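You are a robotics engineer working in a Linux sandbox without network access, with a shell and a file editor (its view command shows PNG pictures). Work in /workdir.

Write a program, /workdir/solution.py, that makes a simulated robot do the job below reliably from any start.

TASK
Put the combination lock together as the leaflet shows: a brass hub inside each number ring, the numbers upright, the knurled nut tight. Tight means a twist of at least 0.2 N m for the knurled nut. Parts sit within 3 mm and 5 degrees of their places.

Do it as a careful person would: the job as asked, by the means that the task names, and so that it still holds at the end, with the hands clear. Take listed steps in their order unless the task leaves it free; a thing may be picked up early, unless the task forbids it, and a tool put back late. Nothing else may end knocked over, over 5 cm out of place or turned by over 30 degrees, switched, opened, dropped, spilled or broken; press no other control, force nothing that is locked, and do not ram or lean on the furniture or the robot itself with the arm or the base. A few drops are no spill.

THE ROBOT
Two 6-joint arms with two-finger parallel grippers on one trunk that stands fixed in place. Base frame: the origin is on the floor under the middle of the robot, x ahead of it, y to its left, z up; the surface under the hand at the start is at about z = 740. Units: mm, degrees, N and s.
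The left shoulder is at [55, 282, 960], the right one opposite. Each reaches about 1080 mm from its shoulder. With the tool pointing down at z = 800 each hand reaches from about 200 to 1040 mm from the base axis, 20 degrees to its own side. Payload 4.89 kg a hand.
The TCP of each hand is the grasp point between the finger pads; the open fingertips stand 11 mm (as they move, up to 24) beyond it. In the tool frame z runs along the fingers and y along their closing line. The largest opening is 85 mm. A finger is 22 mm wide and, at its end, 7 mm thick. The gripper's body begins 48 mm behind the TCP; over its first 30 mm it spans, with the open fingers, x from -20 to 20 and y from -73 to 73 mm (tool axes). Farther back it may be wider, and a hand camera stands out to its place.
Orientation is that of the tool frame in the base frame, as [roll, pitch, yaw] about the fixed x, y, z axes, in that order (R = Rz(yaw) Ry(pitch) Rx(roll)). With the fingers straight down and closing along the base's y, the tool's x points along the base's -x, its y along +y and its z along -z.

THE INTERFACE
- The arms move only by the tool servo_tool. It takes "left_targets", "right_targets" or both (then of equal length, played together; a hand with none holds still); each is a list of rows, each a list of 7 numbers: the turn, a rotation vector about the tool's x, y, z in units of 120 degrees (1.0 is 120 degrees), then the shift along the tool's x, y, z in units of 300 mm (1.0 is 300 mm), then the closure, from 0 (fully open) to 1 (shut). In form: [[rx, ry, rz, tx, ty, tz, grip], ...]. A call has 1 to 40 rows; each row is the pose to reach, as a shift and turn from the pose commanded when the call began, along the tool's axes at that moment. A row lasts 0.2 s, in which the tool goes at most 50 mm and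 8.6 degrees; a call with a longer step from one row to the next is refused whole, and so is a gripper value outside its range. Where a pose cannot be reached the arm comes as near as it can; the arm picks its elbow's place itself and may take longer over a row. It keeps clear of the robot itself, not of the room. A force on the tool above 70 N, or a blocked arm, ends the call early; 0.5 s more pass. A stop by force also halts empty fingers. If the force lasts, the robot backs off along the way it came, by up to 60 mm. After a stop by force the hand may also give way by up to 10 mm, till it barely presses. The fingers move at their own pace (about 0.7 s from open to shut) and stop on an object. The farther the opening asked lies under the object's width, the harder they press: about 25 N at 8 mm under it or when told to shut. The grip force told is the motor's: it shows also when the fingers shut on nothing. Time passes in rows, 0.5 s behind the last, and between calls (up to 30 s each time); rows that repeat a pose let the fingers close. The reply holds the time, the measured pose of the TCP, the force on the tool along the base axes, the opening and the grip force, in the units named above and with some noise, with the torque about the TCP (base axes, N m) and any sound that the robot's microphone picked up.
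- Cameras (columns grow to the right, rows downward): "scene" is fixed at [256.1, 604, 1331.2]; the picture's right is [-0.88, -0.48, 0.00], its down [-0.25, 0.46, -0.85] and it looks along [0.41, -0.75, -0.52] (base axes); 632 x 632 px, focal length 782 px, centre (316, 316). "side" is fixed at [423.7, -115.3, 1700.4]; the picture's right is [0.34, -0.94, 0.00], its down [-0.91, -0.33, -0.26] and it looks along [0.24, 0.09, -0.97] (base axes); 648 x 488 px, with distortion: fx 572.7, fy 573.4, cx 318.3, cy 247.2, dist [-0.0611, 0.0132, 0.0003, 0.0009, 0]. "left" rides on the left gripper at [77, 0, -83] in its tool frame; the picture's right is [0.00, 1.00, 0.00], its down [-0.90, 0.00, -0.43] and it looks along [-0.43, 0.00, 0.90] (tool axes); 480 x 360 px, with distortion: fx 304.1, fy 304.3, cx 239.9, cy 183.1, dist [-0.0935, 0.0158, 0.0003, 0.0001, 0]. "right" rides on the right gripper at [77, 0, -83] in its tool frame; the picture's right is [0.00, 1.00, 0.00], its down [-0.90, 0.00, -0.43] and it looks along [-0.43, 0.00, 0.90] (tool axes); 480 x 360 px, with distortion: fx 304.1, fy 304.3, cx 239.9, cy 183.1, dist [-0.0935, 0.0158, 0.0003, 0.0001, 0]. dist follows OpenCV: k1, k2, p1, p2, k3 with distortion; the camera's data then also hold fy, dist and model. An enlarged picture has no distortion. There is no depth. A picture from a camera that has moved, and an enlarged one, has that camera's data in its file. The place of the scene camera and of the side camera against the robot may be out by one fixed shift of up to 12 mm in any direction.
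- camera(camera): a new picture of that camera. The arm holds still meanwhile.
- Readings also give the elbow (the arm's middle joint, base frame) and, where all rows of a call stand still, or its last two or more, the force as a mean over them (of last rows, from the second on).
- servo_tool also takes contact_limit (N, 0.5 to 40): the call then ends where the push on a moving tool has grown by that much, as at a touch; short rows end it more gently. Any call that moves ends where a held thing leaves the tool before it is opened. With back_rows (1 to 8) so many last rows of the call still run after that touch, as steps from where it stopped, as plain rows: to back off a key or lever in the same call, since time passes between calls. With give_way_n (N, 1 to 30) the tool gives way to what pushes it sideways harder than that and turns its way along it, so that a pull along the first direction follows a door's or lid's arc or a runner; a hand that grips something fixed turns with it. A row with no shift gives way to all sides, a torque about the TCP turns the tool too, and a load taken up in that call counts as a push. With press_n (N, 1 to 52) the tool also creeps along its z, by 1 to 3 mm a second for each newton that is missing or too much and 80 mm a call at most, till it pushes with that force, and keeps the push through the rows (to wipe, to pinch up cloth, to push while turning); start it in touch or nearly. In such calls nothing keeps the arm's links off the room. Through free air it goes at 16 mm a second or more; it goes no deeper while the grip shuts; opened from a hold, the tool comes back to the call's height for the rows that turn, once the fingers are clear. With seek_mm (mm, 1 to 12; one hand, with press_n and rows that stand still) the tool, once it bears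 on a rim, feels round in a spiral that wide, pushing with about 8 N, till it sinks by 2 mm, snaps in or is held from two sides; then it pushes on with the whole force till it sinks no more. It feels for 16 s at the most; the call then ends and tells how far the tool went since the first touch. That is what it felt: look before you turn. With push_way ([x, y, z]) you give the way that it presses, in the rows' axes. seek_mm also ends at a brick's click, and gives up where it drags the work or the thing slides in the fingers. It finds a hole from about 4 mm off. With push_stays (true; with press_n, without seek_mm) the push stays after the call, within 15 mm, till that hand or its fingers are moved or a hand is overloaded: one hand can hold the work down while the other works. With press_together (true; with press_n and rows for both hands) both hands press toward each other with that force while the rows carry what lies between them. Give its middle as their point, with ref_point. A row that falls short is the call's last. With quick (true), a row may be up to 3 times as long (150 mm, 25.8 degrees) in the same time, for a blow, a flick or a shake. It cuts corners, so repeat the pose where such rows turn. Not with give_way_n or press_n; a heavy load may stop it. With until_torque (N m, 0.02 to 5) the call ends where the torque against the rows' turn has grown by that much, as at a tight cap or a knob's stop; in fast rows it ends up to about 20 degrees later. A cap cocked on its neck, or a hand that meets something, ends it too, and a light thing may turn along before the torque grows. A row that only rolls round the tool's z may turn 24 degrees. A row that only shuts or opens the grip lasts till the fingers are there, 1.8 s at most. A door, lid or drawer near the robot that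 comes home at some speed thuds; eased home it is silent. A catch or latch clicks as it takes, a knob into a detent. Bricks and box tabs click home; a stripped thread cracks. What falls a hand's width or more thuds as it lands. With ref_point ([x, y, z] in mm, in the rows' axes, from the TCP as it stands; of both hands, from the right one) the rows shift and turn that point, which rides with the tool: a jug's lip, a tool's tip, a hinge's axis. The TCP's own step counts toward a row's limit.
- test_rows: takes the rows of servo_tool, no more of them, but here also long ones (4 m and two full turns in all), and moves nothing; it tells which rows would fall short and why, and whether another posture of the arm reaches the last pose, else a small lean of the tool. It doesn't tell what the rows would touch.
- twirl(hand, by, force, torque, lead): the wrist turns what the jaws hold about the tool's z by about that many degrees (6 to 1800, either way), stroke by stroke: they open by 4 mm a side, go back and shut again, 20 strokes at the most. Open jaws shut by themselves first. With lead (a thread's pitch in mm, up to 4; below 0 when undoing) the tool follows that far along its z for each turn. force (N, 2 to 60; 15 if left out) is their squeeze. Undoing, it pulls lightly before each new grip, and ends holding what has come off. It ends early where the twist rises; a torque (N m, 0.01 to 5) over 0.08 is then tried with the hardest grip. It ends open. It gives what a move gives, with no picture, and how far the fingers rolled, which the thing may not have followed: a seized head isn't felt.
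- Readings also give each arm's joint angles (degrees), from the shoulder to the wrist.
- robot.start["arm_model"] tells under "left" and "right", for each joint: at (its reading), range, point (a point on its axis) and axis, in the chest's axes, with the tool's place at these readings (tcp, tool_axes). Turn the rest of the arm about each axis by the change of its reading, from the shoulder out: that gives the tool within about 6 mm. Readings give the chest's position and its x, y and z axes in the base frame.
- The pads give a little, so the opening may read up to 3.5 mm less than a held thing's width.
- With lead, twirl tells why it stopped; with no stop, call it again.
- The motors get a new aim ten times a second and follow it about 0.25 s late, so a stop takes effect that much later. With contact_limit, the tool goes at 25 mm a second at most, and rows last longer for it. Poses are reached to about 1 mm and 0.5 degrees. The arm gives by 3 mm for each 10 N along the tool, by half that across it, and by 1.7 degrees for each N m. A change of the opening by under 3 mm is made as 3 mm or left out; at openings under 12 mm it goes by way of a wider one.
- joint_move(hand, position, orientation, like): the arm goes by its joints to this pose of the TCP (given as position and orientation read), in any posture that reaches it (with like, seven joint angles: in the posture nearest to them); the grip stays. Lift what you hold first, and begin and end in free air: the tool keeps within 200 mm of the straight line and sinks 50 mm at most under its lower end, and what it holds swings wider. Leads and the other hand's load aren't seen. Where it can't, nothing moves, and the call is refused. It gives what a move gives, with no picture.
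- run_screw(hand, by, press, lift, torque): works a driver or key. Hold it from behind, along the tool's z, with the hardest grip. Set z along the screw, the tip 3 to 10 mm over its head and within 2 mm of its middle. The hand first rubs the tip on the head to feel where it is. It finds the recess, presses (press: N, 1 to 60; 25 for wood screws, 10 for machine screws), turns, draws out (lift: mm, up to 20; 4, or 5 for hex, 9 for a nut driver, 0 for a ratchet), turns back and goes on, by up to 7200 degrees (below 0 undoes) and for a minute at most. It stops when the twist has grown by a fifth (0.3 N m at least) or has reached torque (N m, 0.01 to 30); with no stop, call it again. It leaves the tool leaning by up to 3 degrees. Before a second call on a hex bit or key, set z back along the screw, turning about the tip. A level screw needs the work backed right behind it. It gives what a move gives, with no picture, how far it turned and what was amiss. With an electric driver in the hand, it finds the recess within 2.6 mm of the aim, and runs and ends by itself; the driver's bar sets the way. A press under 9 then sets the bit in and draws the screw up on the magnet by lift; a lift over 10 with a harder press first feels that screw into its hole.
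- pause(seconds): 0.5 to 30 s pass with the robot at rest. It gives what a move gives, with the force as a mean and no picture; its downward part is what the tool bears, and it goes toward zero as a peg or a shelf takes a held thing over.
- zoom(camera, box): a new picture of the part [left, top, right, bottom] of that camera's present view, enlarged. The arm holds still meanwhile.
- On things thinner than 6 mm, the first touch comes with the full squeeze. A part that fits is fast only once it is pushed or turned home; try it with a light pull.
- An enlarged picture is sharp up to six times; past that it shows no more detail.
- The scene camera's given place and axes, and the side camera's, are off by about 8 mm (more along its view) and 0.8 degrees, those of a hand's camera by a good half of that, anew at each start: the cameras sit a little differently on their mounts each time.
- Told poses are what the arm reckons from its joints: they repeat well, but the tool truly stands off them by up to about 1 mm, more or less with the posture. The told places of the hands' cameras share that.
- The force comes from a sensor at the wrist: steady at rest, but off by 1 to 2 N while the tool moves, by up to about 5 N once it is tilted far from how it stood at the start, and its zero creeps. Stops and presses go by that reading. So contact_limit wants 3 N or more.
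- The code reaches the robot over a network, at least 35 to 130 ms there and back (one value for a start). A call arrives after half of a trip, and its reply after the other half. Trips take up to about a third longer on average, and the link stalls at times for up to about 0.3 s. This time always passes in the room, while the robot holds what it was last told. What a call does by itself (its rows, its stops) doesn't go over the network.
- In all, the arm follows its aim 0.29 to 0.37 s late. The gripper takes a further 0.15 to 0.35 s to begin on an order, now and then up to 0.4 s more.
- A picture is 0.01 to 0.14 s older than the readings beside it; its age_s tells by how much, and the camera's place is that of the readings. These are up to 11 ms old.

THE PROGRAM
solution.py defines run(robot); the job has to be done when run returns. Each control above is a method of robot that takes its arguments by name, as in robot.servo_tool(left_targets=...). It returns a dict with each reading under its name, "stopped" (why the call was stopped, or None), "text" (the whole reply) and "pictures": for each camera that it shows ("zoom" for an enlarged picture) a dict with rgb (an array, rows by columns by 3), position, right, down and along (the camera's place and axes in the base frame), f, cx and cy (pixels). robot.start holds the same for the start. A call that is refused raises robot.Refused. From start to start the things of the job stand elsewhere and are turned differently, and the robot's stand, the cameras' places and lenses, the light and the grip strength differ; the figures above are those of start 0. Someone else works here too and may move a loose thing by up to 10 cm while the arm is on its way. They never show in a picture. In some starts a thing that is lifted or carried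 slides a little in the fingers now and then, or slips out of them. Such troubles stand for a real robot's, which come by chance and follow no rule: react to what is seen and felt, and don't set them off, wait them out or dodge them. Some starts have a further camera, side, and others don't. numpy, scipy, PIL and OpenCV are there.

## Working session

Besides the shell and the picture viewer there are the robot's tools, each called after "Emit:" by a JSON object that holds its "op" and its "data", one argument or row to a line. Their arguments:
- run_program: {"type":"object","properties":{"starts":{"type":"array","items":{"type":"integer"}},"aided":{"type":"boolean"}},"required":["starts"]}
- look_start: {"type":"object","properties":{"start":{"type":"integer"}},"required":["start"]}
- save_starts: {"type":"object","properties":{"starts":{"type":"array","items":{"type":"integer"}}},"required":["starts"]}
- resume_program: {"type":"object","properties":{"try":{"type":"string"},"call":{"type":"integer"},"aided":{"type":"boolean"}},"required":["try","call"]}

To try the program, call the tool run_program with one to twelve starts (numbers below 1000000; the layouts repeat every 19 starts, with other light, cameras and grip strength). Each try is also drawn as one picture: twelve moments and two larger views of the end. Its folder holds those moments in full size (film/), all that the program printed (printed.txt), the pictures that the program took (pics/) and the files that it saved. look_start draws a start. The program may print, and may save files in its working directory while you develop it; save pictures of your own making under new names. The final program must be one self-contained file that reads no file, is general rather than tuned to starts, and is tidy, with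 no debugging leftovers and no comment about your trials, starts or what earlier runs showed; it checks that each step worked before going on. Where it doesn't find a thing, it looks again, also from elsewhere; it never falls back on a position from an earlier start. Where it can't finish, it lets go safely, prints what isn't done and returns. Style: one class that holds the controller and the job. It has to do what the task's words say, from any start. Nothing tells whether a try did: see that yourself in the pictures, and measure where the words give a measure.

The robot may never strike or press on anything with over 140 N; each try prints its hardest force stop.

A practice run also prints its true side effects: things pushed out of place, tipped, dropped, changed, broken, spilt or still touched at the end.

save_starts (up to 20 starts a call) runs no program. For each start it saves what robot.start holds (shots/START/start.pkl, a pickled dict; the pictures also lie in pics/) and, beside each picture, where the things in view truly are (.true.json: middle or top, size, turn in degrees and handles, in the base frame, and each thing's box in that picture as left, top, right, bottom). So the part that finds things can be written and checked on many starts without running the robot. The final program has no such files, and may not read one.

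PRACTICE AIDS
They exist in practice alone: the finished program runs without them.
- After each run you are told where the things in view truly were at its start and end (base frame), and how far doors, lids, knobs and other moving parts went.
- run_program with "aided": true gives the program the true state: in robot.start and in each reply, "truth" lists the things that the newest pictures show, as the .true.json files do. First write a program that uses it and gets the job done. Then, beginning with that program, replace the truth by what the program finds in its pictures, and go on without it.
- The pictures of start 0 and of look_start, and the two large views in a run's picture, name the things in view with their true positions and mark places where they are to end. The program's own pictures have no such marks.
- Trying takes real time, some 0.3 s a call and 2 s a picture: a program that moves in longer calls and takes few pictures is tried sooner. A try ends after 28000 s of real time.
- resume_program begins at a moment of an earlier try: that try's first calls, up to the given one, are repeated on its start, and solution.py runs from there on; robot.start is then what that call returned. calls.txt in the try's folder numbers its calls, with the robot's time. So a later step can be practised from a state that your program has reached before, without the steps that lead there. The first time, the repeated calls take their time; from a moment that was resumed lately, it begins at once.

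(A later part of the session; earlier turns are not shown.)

Emit:
{"op": "run_program", "data": {
  "starts": [1009,2027,3041,5059,7079,9103,11131,13159,17183,19207,23251,29287]
}}

```text
start 1009: the program ran to its end; ended at 643 s after 279 calls; force stops 0; side effects: none; picture: runs/028_start1009/film.png
truly, at the start (base frame, mm): brass hub middle [758.0, 42.0, 754.0], turned -80.0 degrees; number ring middle [636.0, 331.0, 754.0], turned -178.0 degrees; brass hub middle [613.0, 188.0, 754.0], turned 33.0 degrees; number ring middle [778.0, 359.0, 752.0], turned -20.0 degrees; brass hub middle [624.0, -17.0, 754.0], turned 64.0 degrees; number ring middle [688.0, 263.0, 754.0], turned 30.0 degrees; brass hub middle [716.0, 75.0, 754.0], turned -54.0 degrees; number ring middle [739.0, 184.0, 754.0], turned 94.0 degrees; thrust washer middle [570.0, 205.0, 759.0], turned -90.0 degrees; end collar middle [454.0, 90.0, 746.0], turned 16.0 degrees; knurled nut middle [458.0, 253.0, 747.0], turned -168.0 degrees; yellow t-shirt middle [723.0, -321.0, 772.0], its own corners (two of the hem, then the upper outer ends) [[644.0, -325.0, 741.0], [716.0, -317.0, 741.0], [772.0, -419.0, 741.0], [668.0, -244.0, 741.0]], the middle of its top edge [807.0, -343.0, 745.0], 20% lying open; lock barrel middle [665.0, 130.0, 808.0], turned -90.0 degrees; lock board middle [650.0, 130.0, 757.0], turned -90.0 degrees
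truly, at the end (base frame, mm): brass hub middle [650.0, 130.0, 826.0], turned -82.0 degrees; number ring middle [650.0, 130.0, 804.0], turned -179.0 degrees; brass hub middle [650.0, 130.0, 837.0], turned 81.0 degrees; number ring middle [650.0, 130.0, 837.0], turned -24.0 degrees; brass hub middle [650.0, 130.0, 804.0], turned 65.0 degrees; number ring middle [651.0, 130.0, 815.0], turned 28.0 degrees; brass hub middle [650.0, 130.0, 815.0], turned -57.0 degrees; number ring middle [651.0, 130.0, 826.0], turned 93.0 degrees; thrust washer middle [650.0, 129.0, 844.0], turned -92.0 degrees; end collar middle [650.0, 130.0, 851.0], turned 15.0 degrees; knurled nut middle [650.0, 130.0, 864.0], turned 158.0 degrees; new gear middle [590.0, -600.0, 767.0], turned -90.0 degrees; yellow t-shirt middle [723.0, -321.0, 772.0], its own corners (two of the hem, then the upper outer ends) [[644.0, -325.0, 741.0], [716.0, -317.0, 741.0], [772.0, -419.0, 741.0], [668.0, -244.0, 741.0]], the middle of its top edge [807.0, -343.0, 745.0], 20% lying open; scrap tray middle [730.0, -560.0, 752.0], turned -90.0 degrees
The lock is put together and the nut is tight.

start 2027: the program ran to its end; ended at 669 s after 293 calls; force stops 0; side effects: none; picture: runs/028_start2027/film.png
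truly, at the start (base frame, mm): brass hub middle [602.0, -142.0, 754.0], turned -31.0 degrees; number ring middle [707.0, 201.0, 754.0], turned -99.0 degrees; brass hub middle [728.0, -196.0, 750.0], turned 64.0 degrees; number ring middle [687.0, 52.0, 754.0], turned 39.0 degrees; brass hub middle [709.0, -16.0, 754.0], turned -10.0 degrees; number ring middle [626.0, 109.0, 754.0], turned -3.0 degrees; brass hub middle [623.0, -186.0, 754.0], turned -132.0 degrees; number ring middle [734.0, 128.0, 750.0], turned -143.0 degrees; thrust washer middle [520.0, 105.0, 759.0], turned -90.0 degrees; end collar middle [538.0, 224.0, 755.0], turned -147.0 degrees; knurled nut middle [536.0, -38.0, 756.0], turned -116.0 degrees; yellow t-shirt middle [673.0, -421.0, 772.0], its own corners (two of the hem, then the upper outer ends) [[594.0, -425.0, 741.0], [666.0, -417.0, 741.0], [722.0, -519.0, 741.0], [618.0, -344.0, 741.0]], the middle of its top edge [757.0, -443.0, 745.0], 20% lying open; lock barrel middle [615.0, 30.0, 808.0], turned -90.0 degrees; lock board middle [600.0, 30.0, 757.0], turned -90.0 degrees; scrap tray middle [680.0, -660.0, 752.0], turned -90.0 degrees; lock leaflet middle [875.0, 78.0, 873.0], turned -90.0 degrees
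truly, at the end (base frame, mm): brass hub middle [600.0, 30.0, 815.0], turned -32.0 degrees; number ring middle [601.0, 30.0, 804.0], turned -102.0 degrees; brass hub middle [600.0, 30.0, 837.0], turned 66.0 degrees; number ring middle [601.0, 30.0, 815.0], turned 48.0 degrees; brass hub middle [600.0, 30.0, 804.0], turned -12.0 degrees; number ring middle [600.0, 30.0, 826.0], turned -33.0 degrees; brass hub middle [600.0, 30.0, 826.0], turned -133.0 degrees; number ring middle [601.0, 30.0, 837.0], turned -146.0 degrees; thrust washer middle [600.0, 29.0, 844.0], turned -92.0 degrees; end collar middle [600.0, 30.0, 851.0], turned -150.0 degrees; knurled nut middle [600.0, 30.0, 864.0], turned -131.0 degrees; yellow t-shirt middle [673.0, -421.0, 772.0], its own corners (two of the hem, then the upper outer ends) [[594.0, -425.0, 741.0], [666.0, -417.0, 741.0], [722.0, -519.0, 741.0], [618.0, -344.0, 741.0]], the middle of its top edge [757.0, -443.0, 745.0], 20% lying open; new gear middle [540.0, -700.0, 767.0], turned -90.0 degrees; scrap tray middle [680.0, -660.0, 752.0], turned -90.0 degrees
Trouble: the ring is no longer where it was.
The lock is put together and the nut is tight.

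start 3041: the program ran to its end; ended at 660 s after 296 calls; force stops 0; side effects: none; picture: runs/028_start3041/film.png
truly, at the start (base frame, mm): brass hub middle [684.0, 125.0, 754.0], turned -60.0 degrees; number ring middle [568.0, -93.0, 754.0], turned 1.0 degrees; brass hub middle [659.0, -85.0, 754.0], turned 55.0 degrees; number ring middle [749.0, 133.0, 745.0], turned -61.0 degrees; brass hub middle [747.0, 71.0, 745.0], turned -61.0 degrees; number ring middle [646.0, 67.0, 754.0], turned 10.0 degrees; brass hub middle [680.0, 1.0, 754.0], turned -136.0 degrees; number ring middle [737.0, -25.0, 750.0], turned -141.0 degrees; thrust washer middle [520.0, 55.0, 759.0], turned -90.0 degrees; end collar middle [526.0, 206.0, 755.0], turned 147.0 degrees; knurled nut middle [544.0, -164.0, 756.0], turned -45.0 degrees; yellow t-shirt middle [673.0, -470.0, 772.0], its own corners (two of the hem, then the upper outer ends) [[594.0, -475.0, 741.0], [666.0, -466.0, 741.0], [722.0, -569.0, 741.0], [619.0, -394.0, 741.0]], the middle of its top edge [757.0, -493.0, 745.0], 20% lying open; lock barrel middle [615.0, -20.0, 808.0], turned -90.0 degrees; lock board middle [600.0, -20.0, 757.0], turned -90.0 degrees; lock leaflet middle [884.0, -20.0, 873.0], turned -90.0 degrees
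truly, at the end (base frame, mm): brass hub middle [600.0, -20.0, 804.0], turned -70.0 degrees; number ring middle [600.0, -20.0, 826.0], turned -41.0 degrees; brass hub middle [600.0, -20.0, 826.0], turned 55.0 degrees; number ring middle [601.0, -20.0, 815.0], turned -69.0 degrees; brass hub middle [600.0, -20.0, 815.0], turned -70.0 degrees; number ring middle [601.0, -20.0, 804.0], turned 9.0 degrees; brass hub middle [600.0, -20.0, 837.0], turned -69.0 degrees; number ring middle [600.0, -20.0, 837.0], turned -144.0 degrees; thrust washer middle [600.0, -20.0, 844.0], turned -91.0 degrees; end collar middle [600.0, -20.0, 851.0], turned 145.0 degrees; knurled nut middle [600.0, -20.0, 864.0], turned -65.0 degrees; yellow t-shirt middle [673.0, -470.0, 772.0], its own corners (two of the hem, then the upper outer ends) [[594.0, -475.0, 741.0], [666.0, -466.0, 741.0], [722.0, -569.0, 741.0], [619.0, -394.0, 741.0]], the middle of its top edge [757.0, -493.0, 745.0], 20% lying open; new gear middle [540.0, -750.0, 767.0], turned -90.0 degrees
Trouble: stopped in row 7 (right hand): the held thing left the tool; the commanded pose is now the measured one.
The lock is put together and the nut is tight.

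start 5059: the program ran to its end; ended at 646 s after 282 calls; force stops 0; side effects: none; picture: runs/028_start5059/film.png
truly, at the start (base frame, mm): brass hub middle [647.0, 37.0, 754.0], turned 29.0 degrees; number ring middle [705.0, -77.0, 754.0], turned -177.0 degrees; brass hub middle [782.0, -145.0, 745.0], turned -97.0 degrees; number ring middle [746.0, 38.0, 754.0], turned 171.0 degrees; brass hub middle [695.0, 85.0, 754.0], turned 106.0 degrees; number ring middle [625.0, -123.0, 754.0], turned -161.0 degrees; brass hub middle [714.0, -148.0, 754.0], turned -80.0 degrees; number ring middle [695.0, 174.0, 754.0], turned 83.0 degrees; thrust washer middle [570.0, 55.0, 759.0], turned -90.0 degrees; end collar middle [487.0, -84.0, 746.0], turned 103.0 degrees; knurled nut middle [490.0, 135.0, 747.0], turned -101.0 degrees; lock barrel middle [665.0, -20.0, 808.0], turned -90.0 degrees; lock board middle [650.0, -20.0, 757.0], turned -90.0 degrees
truly, at the end (base frame, mm): brass hub middle [650.0, -20.0, 837.0], turned -70.0 degrees; number ring middle [650.0, -20.0, 826.0], turned -179.0 degrees; brass hub middle [650.0, -20.0, 826.0], turned -100.0 degrees; number ring middle [651.0, -20.0, 815.0], turned 169.0 degrees; brass hub middle [650.0, -20.0, 804.0], turned 109.0 degrees; number ring middle [651.0, -20.0, 837.0], turned -161.0 degrees; brass hub middle [650.0, -20.0, 815.0], turned -80.0 degrees; number ring middle [651.0, -20.0, 804.0], turned 82.0 degrees; thrust washer middle [650.0, -20.0, 844.0], turned -93.0 degrees; end collar middle [650.0, -20.0, 851.0], turned 100.0 degrees; knurled nut middle [650.0, -20.0, 864.0], turned -140.0 degrees; yellow t-shirt middle [723.0, -471.0, 772.0], its own corners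 (two of the hem, then the upper outer ends) [[644.0, -475.0, 741.0], [716.0, -467.0, 741.0], [772.0, -569.0, 741.0], [668.0, -394.0, 741.0]], the middle of its top edge [807.0, -493.0, 745.0], 20% lying open; new gear middle [590.0, -750.0, 767.0], turned -90.0 degrees
The lock is put together and the nut is tight.

start 7079: the program ran to its end; ended at 798 s after 337 calls; force stops 0; side effects: none; picture: runs/028_start7079/film.png
truly, at the start (base frame, mm): brass hub middle [575.0, 201.0, 754.0], turned 133.0 degrees; number ring middle [740.0, 25.0, 745.0], turned -134.0 degrees; brass hub middle [560.0, -80.0, 754.0], turned 32.0 degrees; number ring middle [711.0, 280.0, 754.0], turned 13.0 degrees; brass hub middle [691.0, -122.0, 754.0], turned -110.0 degrees; number ring middle [750.0, 141.0, 745.0], turned -73.0 degrees; brass hub middle [694.0, 85.0, 754.0], turned 25.0 degrees; number ring middle [589.0, 262.0, 754.0], turned 54.0 degrees; thrust washer middle [520.0, 155.0, 759.0], turned -90.0 degrees; end collar middle [420.0, 80.0, 746.0], turned 50.0 degrees; knurled nut middle [516.0, -157.0, 756.0], turned -156.0 degrees; lock barrel middle [615.0, 80.0, 808.0], turned -90.0 degrees; lock leaflet middle [884.0, 80.0, 873.0], turned -90.0 degrees; lock board middle [600.0, 80.0, 757.0], turned -90.0 degrees; yellow t-shirt middle [673.0, -371.0, 772.0], its own corners (two of the hem, then the upper outer ends) [[594.0, -375.0, 741.0], [666.0, -367.0, 741.0], [722.0, -469.0, 741.0], [618.0, -294.0, 741.0]], the middle of its top edge [757.0, -393.0, 745.0], 20% lying open
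truly, at the end (base frame, mm): brass hub middle [600.0, 80.0, 804.0], turned 133.0 degrees; number ring middle [600.0, 78.0, 837.0], turned -135.0 degrees; brass hub middle [600.0, 80.0, 815.0], turned 31.0 degrees; number ring middle [600.0, 79.0, 826.0], turned 13.0 degrees; brass hub middle [600.0, 80.0, 826.0], turned -115.0 degrees; number ring middle [600.0, 79.0, 815.0], turned -73.0 degrees; brass hub middle [600.0, 80.0, 837.0], turned 45.0 degrees; number ring middle [601.0, 80.0, 804.0], turned 55.0 degrees; thrust washer middle [600.0, 79.0, 844.0], turned -90.0 degrees; end collar middle [600.0, 80.0, 851.0], turned 49.0 degrees; knurled nut middle [600.0, 80.0, 864.0], turned -157.0 degrees; new gear middle [540.0, -650.0, 767.0], turned -90.0 degrees; yellow t-shirt middle [673.0, -371.0, 772.0], its own corners (two of the hem, then the upper outer ends) [[594.0, -375.0, 741.0], [666.0, -367.0, 741.0], [722.0, -469.0, 741.0], [618.0, -294.0, 741.0]], the middle of its top edge [757.0, -393.0, 745.0], 20% lying open; scrap tray middle [680.0, -610.0, 752.0], turned -90.0 degrees
Trouble: stopped in row 7 (right hand): the held thing left the tool; the commanded pose is now the measured one.
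Trouble: stopped in row 5 (right hand): the held thing left the tool; the commanded pose is now the measured one.
Trouble: stopped in row 5 (right hand): the held thing left the tool; the commanded pose is now the measured one.
The lock is put together and the nut is tight.

start 9103: the program ran to its end; ended at 593 s after 269 calls; force stops 0; side effects: none; picture: runs/028_start9103/film.png
truly, at the start (base frame, mm): brass hub middle [758.0, 42.0, 754.0], turned -80.0 degrees; number ring middle [636.0, 331.0, 754.0], turned -178.0 degrees; brass hub middle [613.0, 188.0, 754.0], turned 33.0 degrees; number ring middle [778.0, 359.0, 752.0], turned -20.0 degrees; brass hub middle [624.0, -17.0, 754.0], turned 64.0 degrees; number ring middle [688.0, 263.0, 754.0], turned 30.0 degrees; brass hub middle [716.0, 75.0, 754.0], turned -54.0 degrees; number ring middle [739.0, 184.0, 754.0], turned 94.0 degrees; thrust washer middle [570.0, 205.0, 759.0], turned -90.0 degrees; end collar middle [454.0, 90.0, 746.0], turned 16.0 degrees; knurled nut middle [458.0, 253.0, 747.0], turned -168.0 degrees; lock barrel middle [665.0, 130.0, 808.0], turned -90.0 degrees; lock board middle [650.0, 130.0, 757.0], turned -90.0 degrees; yellow t-shirt middle [723.0, -321.0, 772.0], its own corners (two of the hem, then the upper outer ends) [[644.0, -325.0, 741.0], [716.0, -317.0, 741.0], [772.0, -419.0, 741.0], [668.0, -244.0, 741.0]], the middle of its top edge [807.0, -343.0, 745.0], 20% lying open
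truly, at the end (base frame, mm): brass hub middle [650.0, 130.0, 826.0], turned -82.0 degrees; number ring middle [650.0, 129.0, 826.0], turned -177.0 degrees; brass hub middle [650.0, 129.0, 837.0], turned 81.0 degrees; number ring middle [650.0, 130.0, 837.0], turned -23.0 degrees; brass hub middle [650.0, 130.0, 815.0], turned 65.0 degrees; number ring middle [650.0, 130.0, 804.0], turned 30.0 degrees; brass hub middle [650.0, 129.0, 804.0], turned -58.0 degrees; number ring middle [651.0, 130.0, 815.0], turned 95.0 degrees; thrust washer middle [650.0, 130.0, 844.0], turned -92.0 degrees; end collar middle [650.0, 129.0, 851.0], turned 21.0 degrees; knurled nut middle [650.0, 130.0, 864.0], turned 159.0 degrees; new gear middle [590.0, -600.0, 767.0], turned -90.0 degrees; yellow t-shirt middle [723.0, -321.0, 772.0], its own corners (two of the hem, then the upper outer ends) [[644.0, -325.0, 741.0], [716.0, -317.0, 741.0], [772.0, -419.0, 741.0], [668.0, -244.0, 741.0]], the middle of its top edge [807.0, -343.0, 745.0], 20% lying open; scrap tray middle [730.0, -560.0, 752.0], turned -90.0 degrees
The lock is put together and the nut is tight.

start 11131: the program ran to its end; ended at 658 s after 282 calls; force stops 0; side effects: none; picture: runs/028_start11131/film.png
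truly, at the start (base frame, mm): brass hub middle [581.0, -144.0, 754.0], turned 146.0 degrees; number ring middle [641.0, 175.0, 754.0], turned -22.0 degrees; brass hub middle [713.0, 52.0, 754.0], turned -130.0 degrees; number ring middle [649.0, 292.0, 754.0], turned 93.0 degrees; brass hub middle [633.0, -123.0, 754.0], turned 66.0 degrees; number ring middle [571.0, 134.0, 754.0], turned -90.0 degrees; brass hub middle [740.0, -48.0, 745.0], turned -4.0 degrees; number ring middle [568.0, 264.0, 754.0], turned -160.0 degrees; thrust washer middle [520.0, 155.0, 759.0], turned -90.0 degrees; end collar middle [417.0, 156.0, 746.0], turned 96.0 degrees; knurled nut middle [559.0, -82.0, 756.0], turned -132.0 degrees; yellow t-shirt middle [673.0, -371.0, 772.0], its own corners (two of the hem, then the upper outer ends) [[594.0, -375.0, 741.0], [666.0, -367.0, 741.0], [722.0, -469.0, 741.0], [618.0, -294.0, 741.0]], the middle of its top edge [757.0, -393.0, 745.0], 20% lying open; lock barrel middle [615.0, 80.0, 808.0], turned -90.0 degrees; lock board middle [600.0, 80.0, 757.0], turned -90.0 degrees; lock leaflet middle [872.0, 83.0, 873.0], turned -92.0 degrees
truly, at the end (base frame, mm): brass hub middle [600.0, 80.0, 815.0], turned 145.0 degrees; number ring middle [600.0, 80.0, 804.0], turned -16.0 degrees; brass hub middle [600.0, 80.0, 804.0], turned -131.0 degrees; number ring middle [601.0, 80.0, 815.0], turned 99.0 degrees; brass hub middle [600.0, 80.0, 826.0], turned 65.0 degrees; number ring middle [600.0, 80.0, 837.0], turned -23.0 degrees; brass hub middle [600.0, 80.0, 837.0], turned -6.0 degrees; number ring middle [601.0, 80.0, 826.0], turned -152.0 degrees; thrust washer middle [601.0, 80.0, 844.0], turned -93.0 degrees; end collar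 middle [600.0, 80.0, 851.0], turned 93.0 degrees; knurled nut middle [600.0, 80.0, 864.0], turned -149.0 degrees; new gear middle [540.0, -650.0, 767.0], turned -90.0 degrees; yellow t-shirt middle [673.0, -371.0, 772.0], its own corners (two of the hem, then the upper outer ends) [[594.0, -375.0, 741.0], [666.0, -367.0, 741.0], [722.0, -469.0, 741.0], [618.0, -294.0, 741.0]], the middle of its top edge [757.0, -393.0, 745.0], 20% lying open; scrap tray middle [680.0, -610.0, 752.0], turned -90.0 degrees
The lock is put together and the nut is tight.

start 13159: the program ran to its end; ended at 589 s after 269 calls; force stops 0; side effects: none; picture: runs/028_start13159/film.png
truly, at the start (base frame, mm): brass hub middle [575.0, 201.0, 754.0], turned 133.0 degrees; number ring middle [740.0, 25.0, 745.0], turned -134.0 degrees; brass hub middle [560.0, -80.0, 754.0], turned 32.0 degrees; number ring middle [711.0, 280.0, 754.0], turned 13.0 degrees; brass hub middle [691.0, -122.0, 754.0], turned -110.0 degrees; number ring middle [750.0, 141.0, 745.0], turned -73.0 degrees; brass hub middle [694.0, 85.0, 754.0], turned 25.0 degrees; number ring middle [589.0, 262.0, 754.0], turned 54.0 degrees; thrust washer middle [520.0, 155.0, 759.0], turned -90.0 degrees; end collar middle [420.0, 80.0, 746.0], turned 50.0 degrees; knurled nut middle [516.0, -157.0, 756.0], turned -156.0 degrees; lock barrel middle [615.0, 80.0, 808.0], turned -90.0 degrees; lock board middle [600.0, 80.0, 757.0], turned -90.0 degrees; yellow t-shirt middle [673.0, -371.0, 772.0], its own corners (two of the hem, then the upper outer ends) [[594.0, -375.0, 741.0], [666.0, -367.0, 741.0], [722.0, -469.0, 741.0], [618.0, -294.0, 741.0]], the middle of its top edge [757.0,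 -393.0, 745.0], 20% lying open; lock leaflet middle [884.0, 80.0, 873.0], turned -90.0 degrees
truly, at the end (base frame, mm): brass hub middle [600.0, 80.0, 804.0], turned 132.0 degrees; number ring middle [600.0, 80.0, 837.0], turned -136.0 degrees; brass hub middle [600.0, 80.0, 815.0], turned 30.0 degrees; number ring middle [600.0, 80.0, 826.0], turned 12.0 degrees; brass hub middle [600.0, 80.0, 826.0], turned -114.0 degrees; number ring middle [600.0, 79.0, 815.0], turned -73.0 degrees; brass hub middle [600.0, 80.0, 837.0], turned 44.0 degrees; number ring middle [600.0, 80.0, 804.0], turned 54.0 degrees; thrust washer middle [600.0, 80.0, 844.0], turned -92.0 degrees; end collar middle [600.0, 80.0, 851.0], turned 49.0 degrees; knurled nut middle [600.0, 80.0, 864.0], turned -177.0 degrees; new gear middle [540.0, -650.0, 767.0], turned -90.0 degrees; yellow t-shirt middle [673.0, -371.0, 772.0], its own corners (two of the hem, then the upper outer ends) [[594.0, -375.0, 741.0], [666.0, -367.0, 741.0], [722.0, -469.0, 741.0], [618.0, -294.0, 741.0]], the middle of its top edge [757.0, -393.0, 745.0], 20% lying open; scrap tray middle [680.0, -610.0, 752.0], turned -90.0 degrees
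The lock is put together and the nut is tight.

start 17183: the program ran to its end; ended at 629 s after 283 calls; force stops 0; side effects: none; picture: runs/028_start17183/film.png
truly, at the start (base frame, mm): brass hub middle [900.0, -5.0, 745.0], turned 9.0 degrees; number ring middle [737.0, 129.0, 754.0], turned 87.0 degrees; brass hub middle [879.0, -81.0, 750.0], turned 38.0 degrees; number ring middle [822.0, 137.0, 754.0], turned -100.0 degrees; brass hub middle [823.0, 71.0, 754.0], turned 18.0 degrees; number ring middle [790.0, -33.0, 754.0], turned -57.0 degrees; brass hub middle [867.0, -152.0, 754.0], turned 30.0 degrees; number ring middle [711.0, 226.0, 754.0], turned 133.0 degrees; thrust washer middle [670.0, 105.0, 759.0], turned -90.0 degrees; end collar middle [565.0, -152.0, 746.0], turned 102.0 degrees; knurled nut middle [527.0, -52.0, 747.0], turned -46.0 degrees; yellow t-shirt middle [823.0, -420.0, 772.0], its own corners (two of the hem, then the upper outer ends) [[744.0, -425.0, 741.0], [816.0, -416.0, 741.0], [872.0, -519.0, 741.0], [768.0, -343.0, 741.0]], the middle of its top edge [907.0, -443.0, 745.0], 20% lying open; lock barrel middle [765.0, 30.0, 808.0], turned -90.0 degrees; lock board middle [750.0, 30.0, 757.0], turned -90.0 degrees
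truly, at the end (base frame, mm): brass hub middle [750.0, 30.0, 826.0], turned 8.0 degrees; number ring middle [751.0, 30.0, 804.0], turned 86.0 degrees; brass hub middle [750.0, 30.0, 837.0], turned 21.0 degrees; number ring middle [749.0, 30.0, 815.0], turned -102.0 degrees; brass hub middle [750.0, 30.0, 804.0], turned 22.0 degrees; number ring middle [750.0, 30.0, 837.0], turned -27.0 degrees; brass hub middle [750.0, 30.0, 815.0], turned 27.0 degrees; number ring middle [750.0, 30.0, 826.0], turned 132.0 degrees; thrust washer middle [750.0, 30.0, 844.0], turned -92.0 degrees; end collar middle [750.0, 30.0, 851.0], turned 100.0 degrees; knurled nut middle [750.0, 30.0, 864.0], turned -76.0 degrees
The lock is put together and the nut is tight.

start 19207: the program ran to its end; ended at 689 s after 301 calls; force stops 0; side effects: none; picture: runs/028_start19207/film.png
truly, at the start (base frame, mm): brass hub middle [667.0, -44.0, 754.0], turned -153.0 degrees; number ring middle [662.0, 99.0, 754.0], turned 165.0 degrees; brass hub middle [739.0, -74.0, 745.0], turned 89.0 degrees; number ring middle [717.0, 103.0, 754.0], turned 89.0 degrees; brass hub middle [745.0, 52.0, 745.0], turned -96.0 degrees; number ring middle [598.0, -25.0, 754.0], turned 25.0 degrees; brass hub middle [732.0, -128.0, 750.0], turned 88.0 degrees; number ring middle [748.0, 169.0, 745.0], turned 6.0 degrees; thrust washer middle [520.0, 105.0, 759.0], turned -90.0 degrees; end collar middle [426.0, 190.0, 746.0], turned -40.0 degrees; knurled nut middle [436.0, -1.0, 747.0], turned 148.0 degrees; yellow t-shirt middle [673.0, -420.0, 772.0], its own corners (two of the hem, then the upper outer ends) [[594.0, -425.0, 741.0], [666.0, -416.0, 741.0], [722.0,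 -519.0, 741.0], [618.0, -344.0, 741.0]], the middle of its top edge [757.0, -443.0, 745.0], 20% lying open; lock barrel middle [615.0, 30.0, 808.0], turned -90.0 degrees; lock board middle [600.0, 30.0, 757.0], turned -90.0 degrees
truly, at the end (base frame, mm): brass hub middle [600.0, 31.0, 815.0], turned -161.0 degrees; number ring middle [601.0, 31.0, 815.0], turned 161.0 degrees; brass hub middle [600.0, 31.0, 826.0], turned 86.0 degrees; number ring middle [600.0, 31.0, 804.0], turned 88.0 degrees; brass hub middle [600.0, 31.0, 804.0], turned -99.0 degrees; number ring middle [602.0, 30.0, 837.0], turned 109.0 degrees; brass hub middle [600.0, 31.0, 837.0], turned 154.0 degrees; number ring middle [601.0, 31.0, 826.0], turned 3.0 degrees; thrust washer middle [600.0, 31.0, 844.0], turned -94.0 degrees; end collar middle [600.0, 31.0, 851.0], turned -44.0 degrees; knurled nut middle [600.0, 30.0, 864.0], turned 126.0 degrees; yellow t-shirt middle [673.0, -420.0, 772.0], its own corners (two of the hem, then the upper outer ends) [[594.0, -425.0, 741.0], [666.0, -416.0, 741.0], [722.0, -519.0, 741.0], [618.0, -344.0, 741.0]], the middle of its top edge [757.0, -443.0, 745.0], 20% lying open; new gear middle [540.0, -700.0, 767.0], turned -90.0 degrees; scrap tray middle [680.0, -660.0, 752.0], turned -90.0 degrees
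The lock is put together and the nut is tight.

start 23251: the program ran to its end; ended at 618 s after 285 calls; force stops 0; side effects: none; picture: runs/028_start23251/film.png
truly, at the start (base frame, mm): brass hub middle [780.0, 184.0, 749.0], turned -74.0 degrees; number ring middle [622.0, 60.0, 754.0], turned -21.0 degrees; brass hub middle [731.0, 60.0, 754.0], turned 9.0 degrees; number ring middle [691.0, 218.0, 754.0], turned -155.0 degrees; brass hub middle [756.0, -99.0, 754.0], turned -126.0 degrees; number ring middle [727.0, 281.0, 754.0], turned 45.0 degrees; brass hub middle [792.0, 109.0, 745.0], turned -16.0 degrees; number ring middle [633.0, 358.0, 754.0], turned 2.0 degrees; thrust washer middle [570.0, 205.0, 759.0], turned -90.0 degrees; end collar middle [517.0, 83.0, 751.0], turned 16.0 degrees; knurled nut middle [476.0, 187.0, 747.0], turned -73.0 degrees; yellow t-shirt middle [723.0, -321.0, 772.0], its own corners (two of the hem, then the upper outer ends) [[644.0, -325.0, 741.0], [716.0, -317.0, 741.0], [772.0, -419.0, 741.0], [668.0, -244.0, 741.0]], the middle of its top edge [807.0, -343.0, 745.0], 20% lying open; lock barrel middle [665.0, 130.0, 808.0], turned -90.0 degrees; lock board middle [650.0, 130.0, 757.0], turned -90.0 degrees
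truly, at the end (base frame, mm): brass hub middle [650.0, 130.0, 837.0], turned -67.0 degrees; number ring middle [651.0, 130.0, 837.0], turned -81.0 degrees; brass hub middle [650.0, 130.0, 815.0], turned 8.0 degrees; number ring middle [650.0, 129.0, 804.0], turned -159.0 degrees; brass hub middle [650.0, 130.0, 826.0], turned -129.0 degrees; number ring middle [650.0, 130.0, 826.0], turned 44.0 degrees; brass hub middle [650.0, 130.0, 804.0], turned -26.0 degrees; number ring middle [651.0, 130.0, 815.0], turned 1.0 degrees; thrust washer middle [650.0, 130.0, 844.0], turned -90.0 degrees; end collar middle [650.0, 130.0, 851.0], turned 14.0 degrees; knurled nut middle [650.0, 130.0, 864.0], turned -101.0 degrees; new gear middle [590.0, -600.0, 767.0], turned -90.0 degrees; yellow t-shirt middle [723.0, -321.0, 772.0], its own corners (two of the hem, then the upper outer ends) [[644.0, -325.0, 741.0], [716.0, -317.0, 741.0], [772.0, -419.0, 741.0], [668.0, -244.0, 741.0]], the middle of its top edge [807.0, -343.0, 745.0], 20% lying open; scrap tray middle [730.0, -560.0, 752.0], turned -90.0 degrees
Trouble: the hub is no longer where it was.
The lock is put together and the nut is tight.

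start 29287: the program ran to its end; ended at 623 s after 268 calls; force stops 0; side effects: none; picture: runs/028_start29287/film.png
truly, at the start (base frame, mm): brass hub middle [723.0, 97.0, 754.0], turned 118.0 degrees; number ring middle [778.0, 199.0, 751.0], turned -22.0 degrees; brass hub middle [803.0, -136.0, 745.0], turned 157.0 degrees; number ring middle [680.0, -55.0, 754.0], turned 88.0 degrees; brass hub middle [702.0, 195.0, 754.0], turned 131.0 degrees; number ring middle [761.0, -43.0, 754.0], turned 49.0 degrees; brass hub middle [639.0, -122.0, 754.0], turned -34.0 degrees; number ring middle [613.0, 205.0, 754.0], turned -149.0 degrees; thrust washer middle [570.0, 105.0, 759.0], turned -90.0 degrees; end collar middle [458.0, 50.0, 746.0], turned -55.0 degrees; knurled nut middle [562.0, -224.0, 756.0], turned -164.0 degrees; yellow t-shirt middle [723.0, -420.0, 772.0], its own corners (two of the hem, then the upper outer ends) [[644.0, -425.0, 741.0], [716.0, -416.0, 741.0], [772.0, -519.0, 741.0], [668.0, -344.0, 741.0]], the middle of its top edge [807.0, -443.0, 745.0], 20% lying open; lock barrel middle [665.0, 30.0, 808.0], turned -90.0 degrees; scrap tray middle [730.0, -660.0, 752.0], turned -90.0 degrees; lock board middle [650.0, 30.0, 757.0], turned -90.0 degrees; new gear middle [590.0, -700.0, 767.0], turned -90.0 degrees
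truly, at the end (base frame, mm): brass hub middle [650.0, 30.0, 815.0], turned 110.0 degrees; number ring middle [650.0, 30.0, 837.0], turned -24.0 degrees; brass hub middle [650.0, 30.0, 837.0], turned 155.0 degrees; number ring middle [650.0, 30.0, 826.0], turned 108.0 degrees; brass hub middle [650.0, 30.0, 804.0], turned 128.0 degrees; number ring middle [650.0, 30.0, 815.0], turned 48.0 degrees; brass hub middle [650.0, 30.0, 826.0], turned -35.0 degrees; number ring middle [650.0, 30.0, 804.0], turned -151.0 degrees; thrust washer middle [650.0, 30.0, 844.0], turned -92.0 degrees; end collar middle [650.0, 30.0, 851.0], turned -57.0 degrees; knurled nut middle [650.0, 30.0, 864.0], turned 178.0 degrees; new gear middle [590.0, -700.0, 767.0], turned -90.0 degrees; yellow t-shirt middle [723.0, -420.0, 772.0], its own corners (two of the hem, then the upper outer ends) [[644.0, -425.0, 741.0], [716.0, -416.0, 741.0], [772.0, -519.0, 741.0], [668.0, -344.0, 741.0]], the middle of its top edge [807.0, -443.0, 745.0], 20% lying open
The lock is put together and the nut is tight.
```

```bash
cd /workdir && cat dev/stack.py && python dev/stack.py 028
```

```text
import sys,glob,json,numpy as np,cv2
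sys.path.insert(0,'/workdir/dev')
from PIL import Image, ImageDraw
tiles=[]
for d in sorted(sum([glob.glob(f'/workdir/runs/{a}*') for a in sys.argv[1:]],[])):
    js=sorted(glob.glob(d+'/pics/*_zoom.json')); J=[json.load(open(j)) for j in js]
    last=np.array(J[-1]['position'])
    same=[j for j,m in zip(js,J) if np.linalg.norm(np.array(m['position'])-last)<5]
    f=same[-4] if len(same)>=4 else same[-1]
    im=Image.open(f[:-4]+'png').convert('RGB'); w,h=im.size
    im=im.crop((w//4,0,3*w//4,h//2)).rotate(180).resize((260,195),Image.LANCZOS)
    im=Image.fromarray((255*(np.array(im)/255.)**0.65).astype(np.uint8))
    ImageDraw.Draw(im).text((2,2),d.split('_')[-1]+f' n={len(same)}',fill=(255,0,0)); tiles.append(im)
W=Image.new('RGB',(260*6,195*((len(tiles)+5)//6)))
for i,t in enumerate(tiles): W.paste(t,((i%6)*260,(i//6)*195))
W.save('/tmp/m.png')
```

View /tmp/m.png

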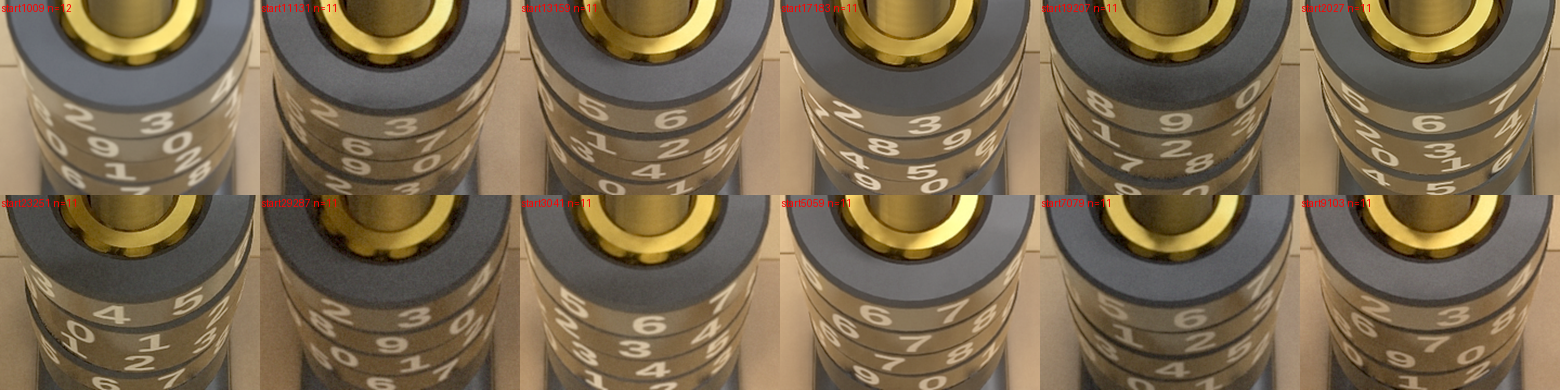

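```bash
cd /workdir && for d in runs/028_*; do echo "$d: $(grep -i twirl $d/calls.txt | tail -1 | cut -c1-220)"; done; ls runs/028_start7079
```

```text
runs/028_start1009: 274 636.2 s twirl
runs/028_start11131: 277 650.9 s twirl
runs/028_start13159: 264 581.3 s twirl
runs/028_start17183: 278 620.9 s twirl
runs/028_start19207: 296 681.3 s twirl
runs/028_start2027: 288 660.6 s twirl
runs/028_start23251: 280 610.6 s twirl
runs/028_start29287: 263 614.7 s twirl
runs/028_start3041: 291 652.7 s twirl
runs/028_start5059: 277 638.2 s twirl
runs/028_start7079: 332 789.9 s twirl
runs/028_start9103: 264 585.4 s twirl
calls.txt
film
film.png
pics
printed.txt
solution.py
```

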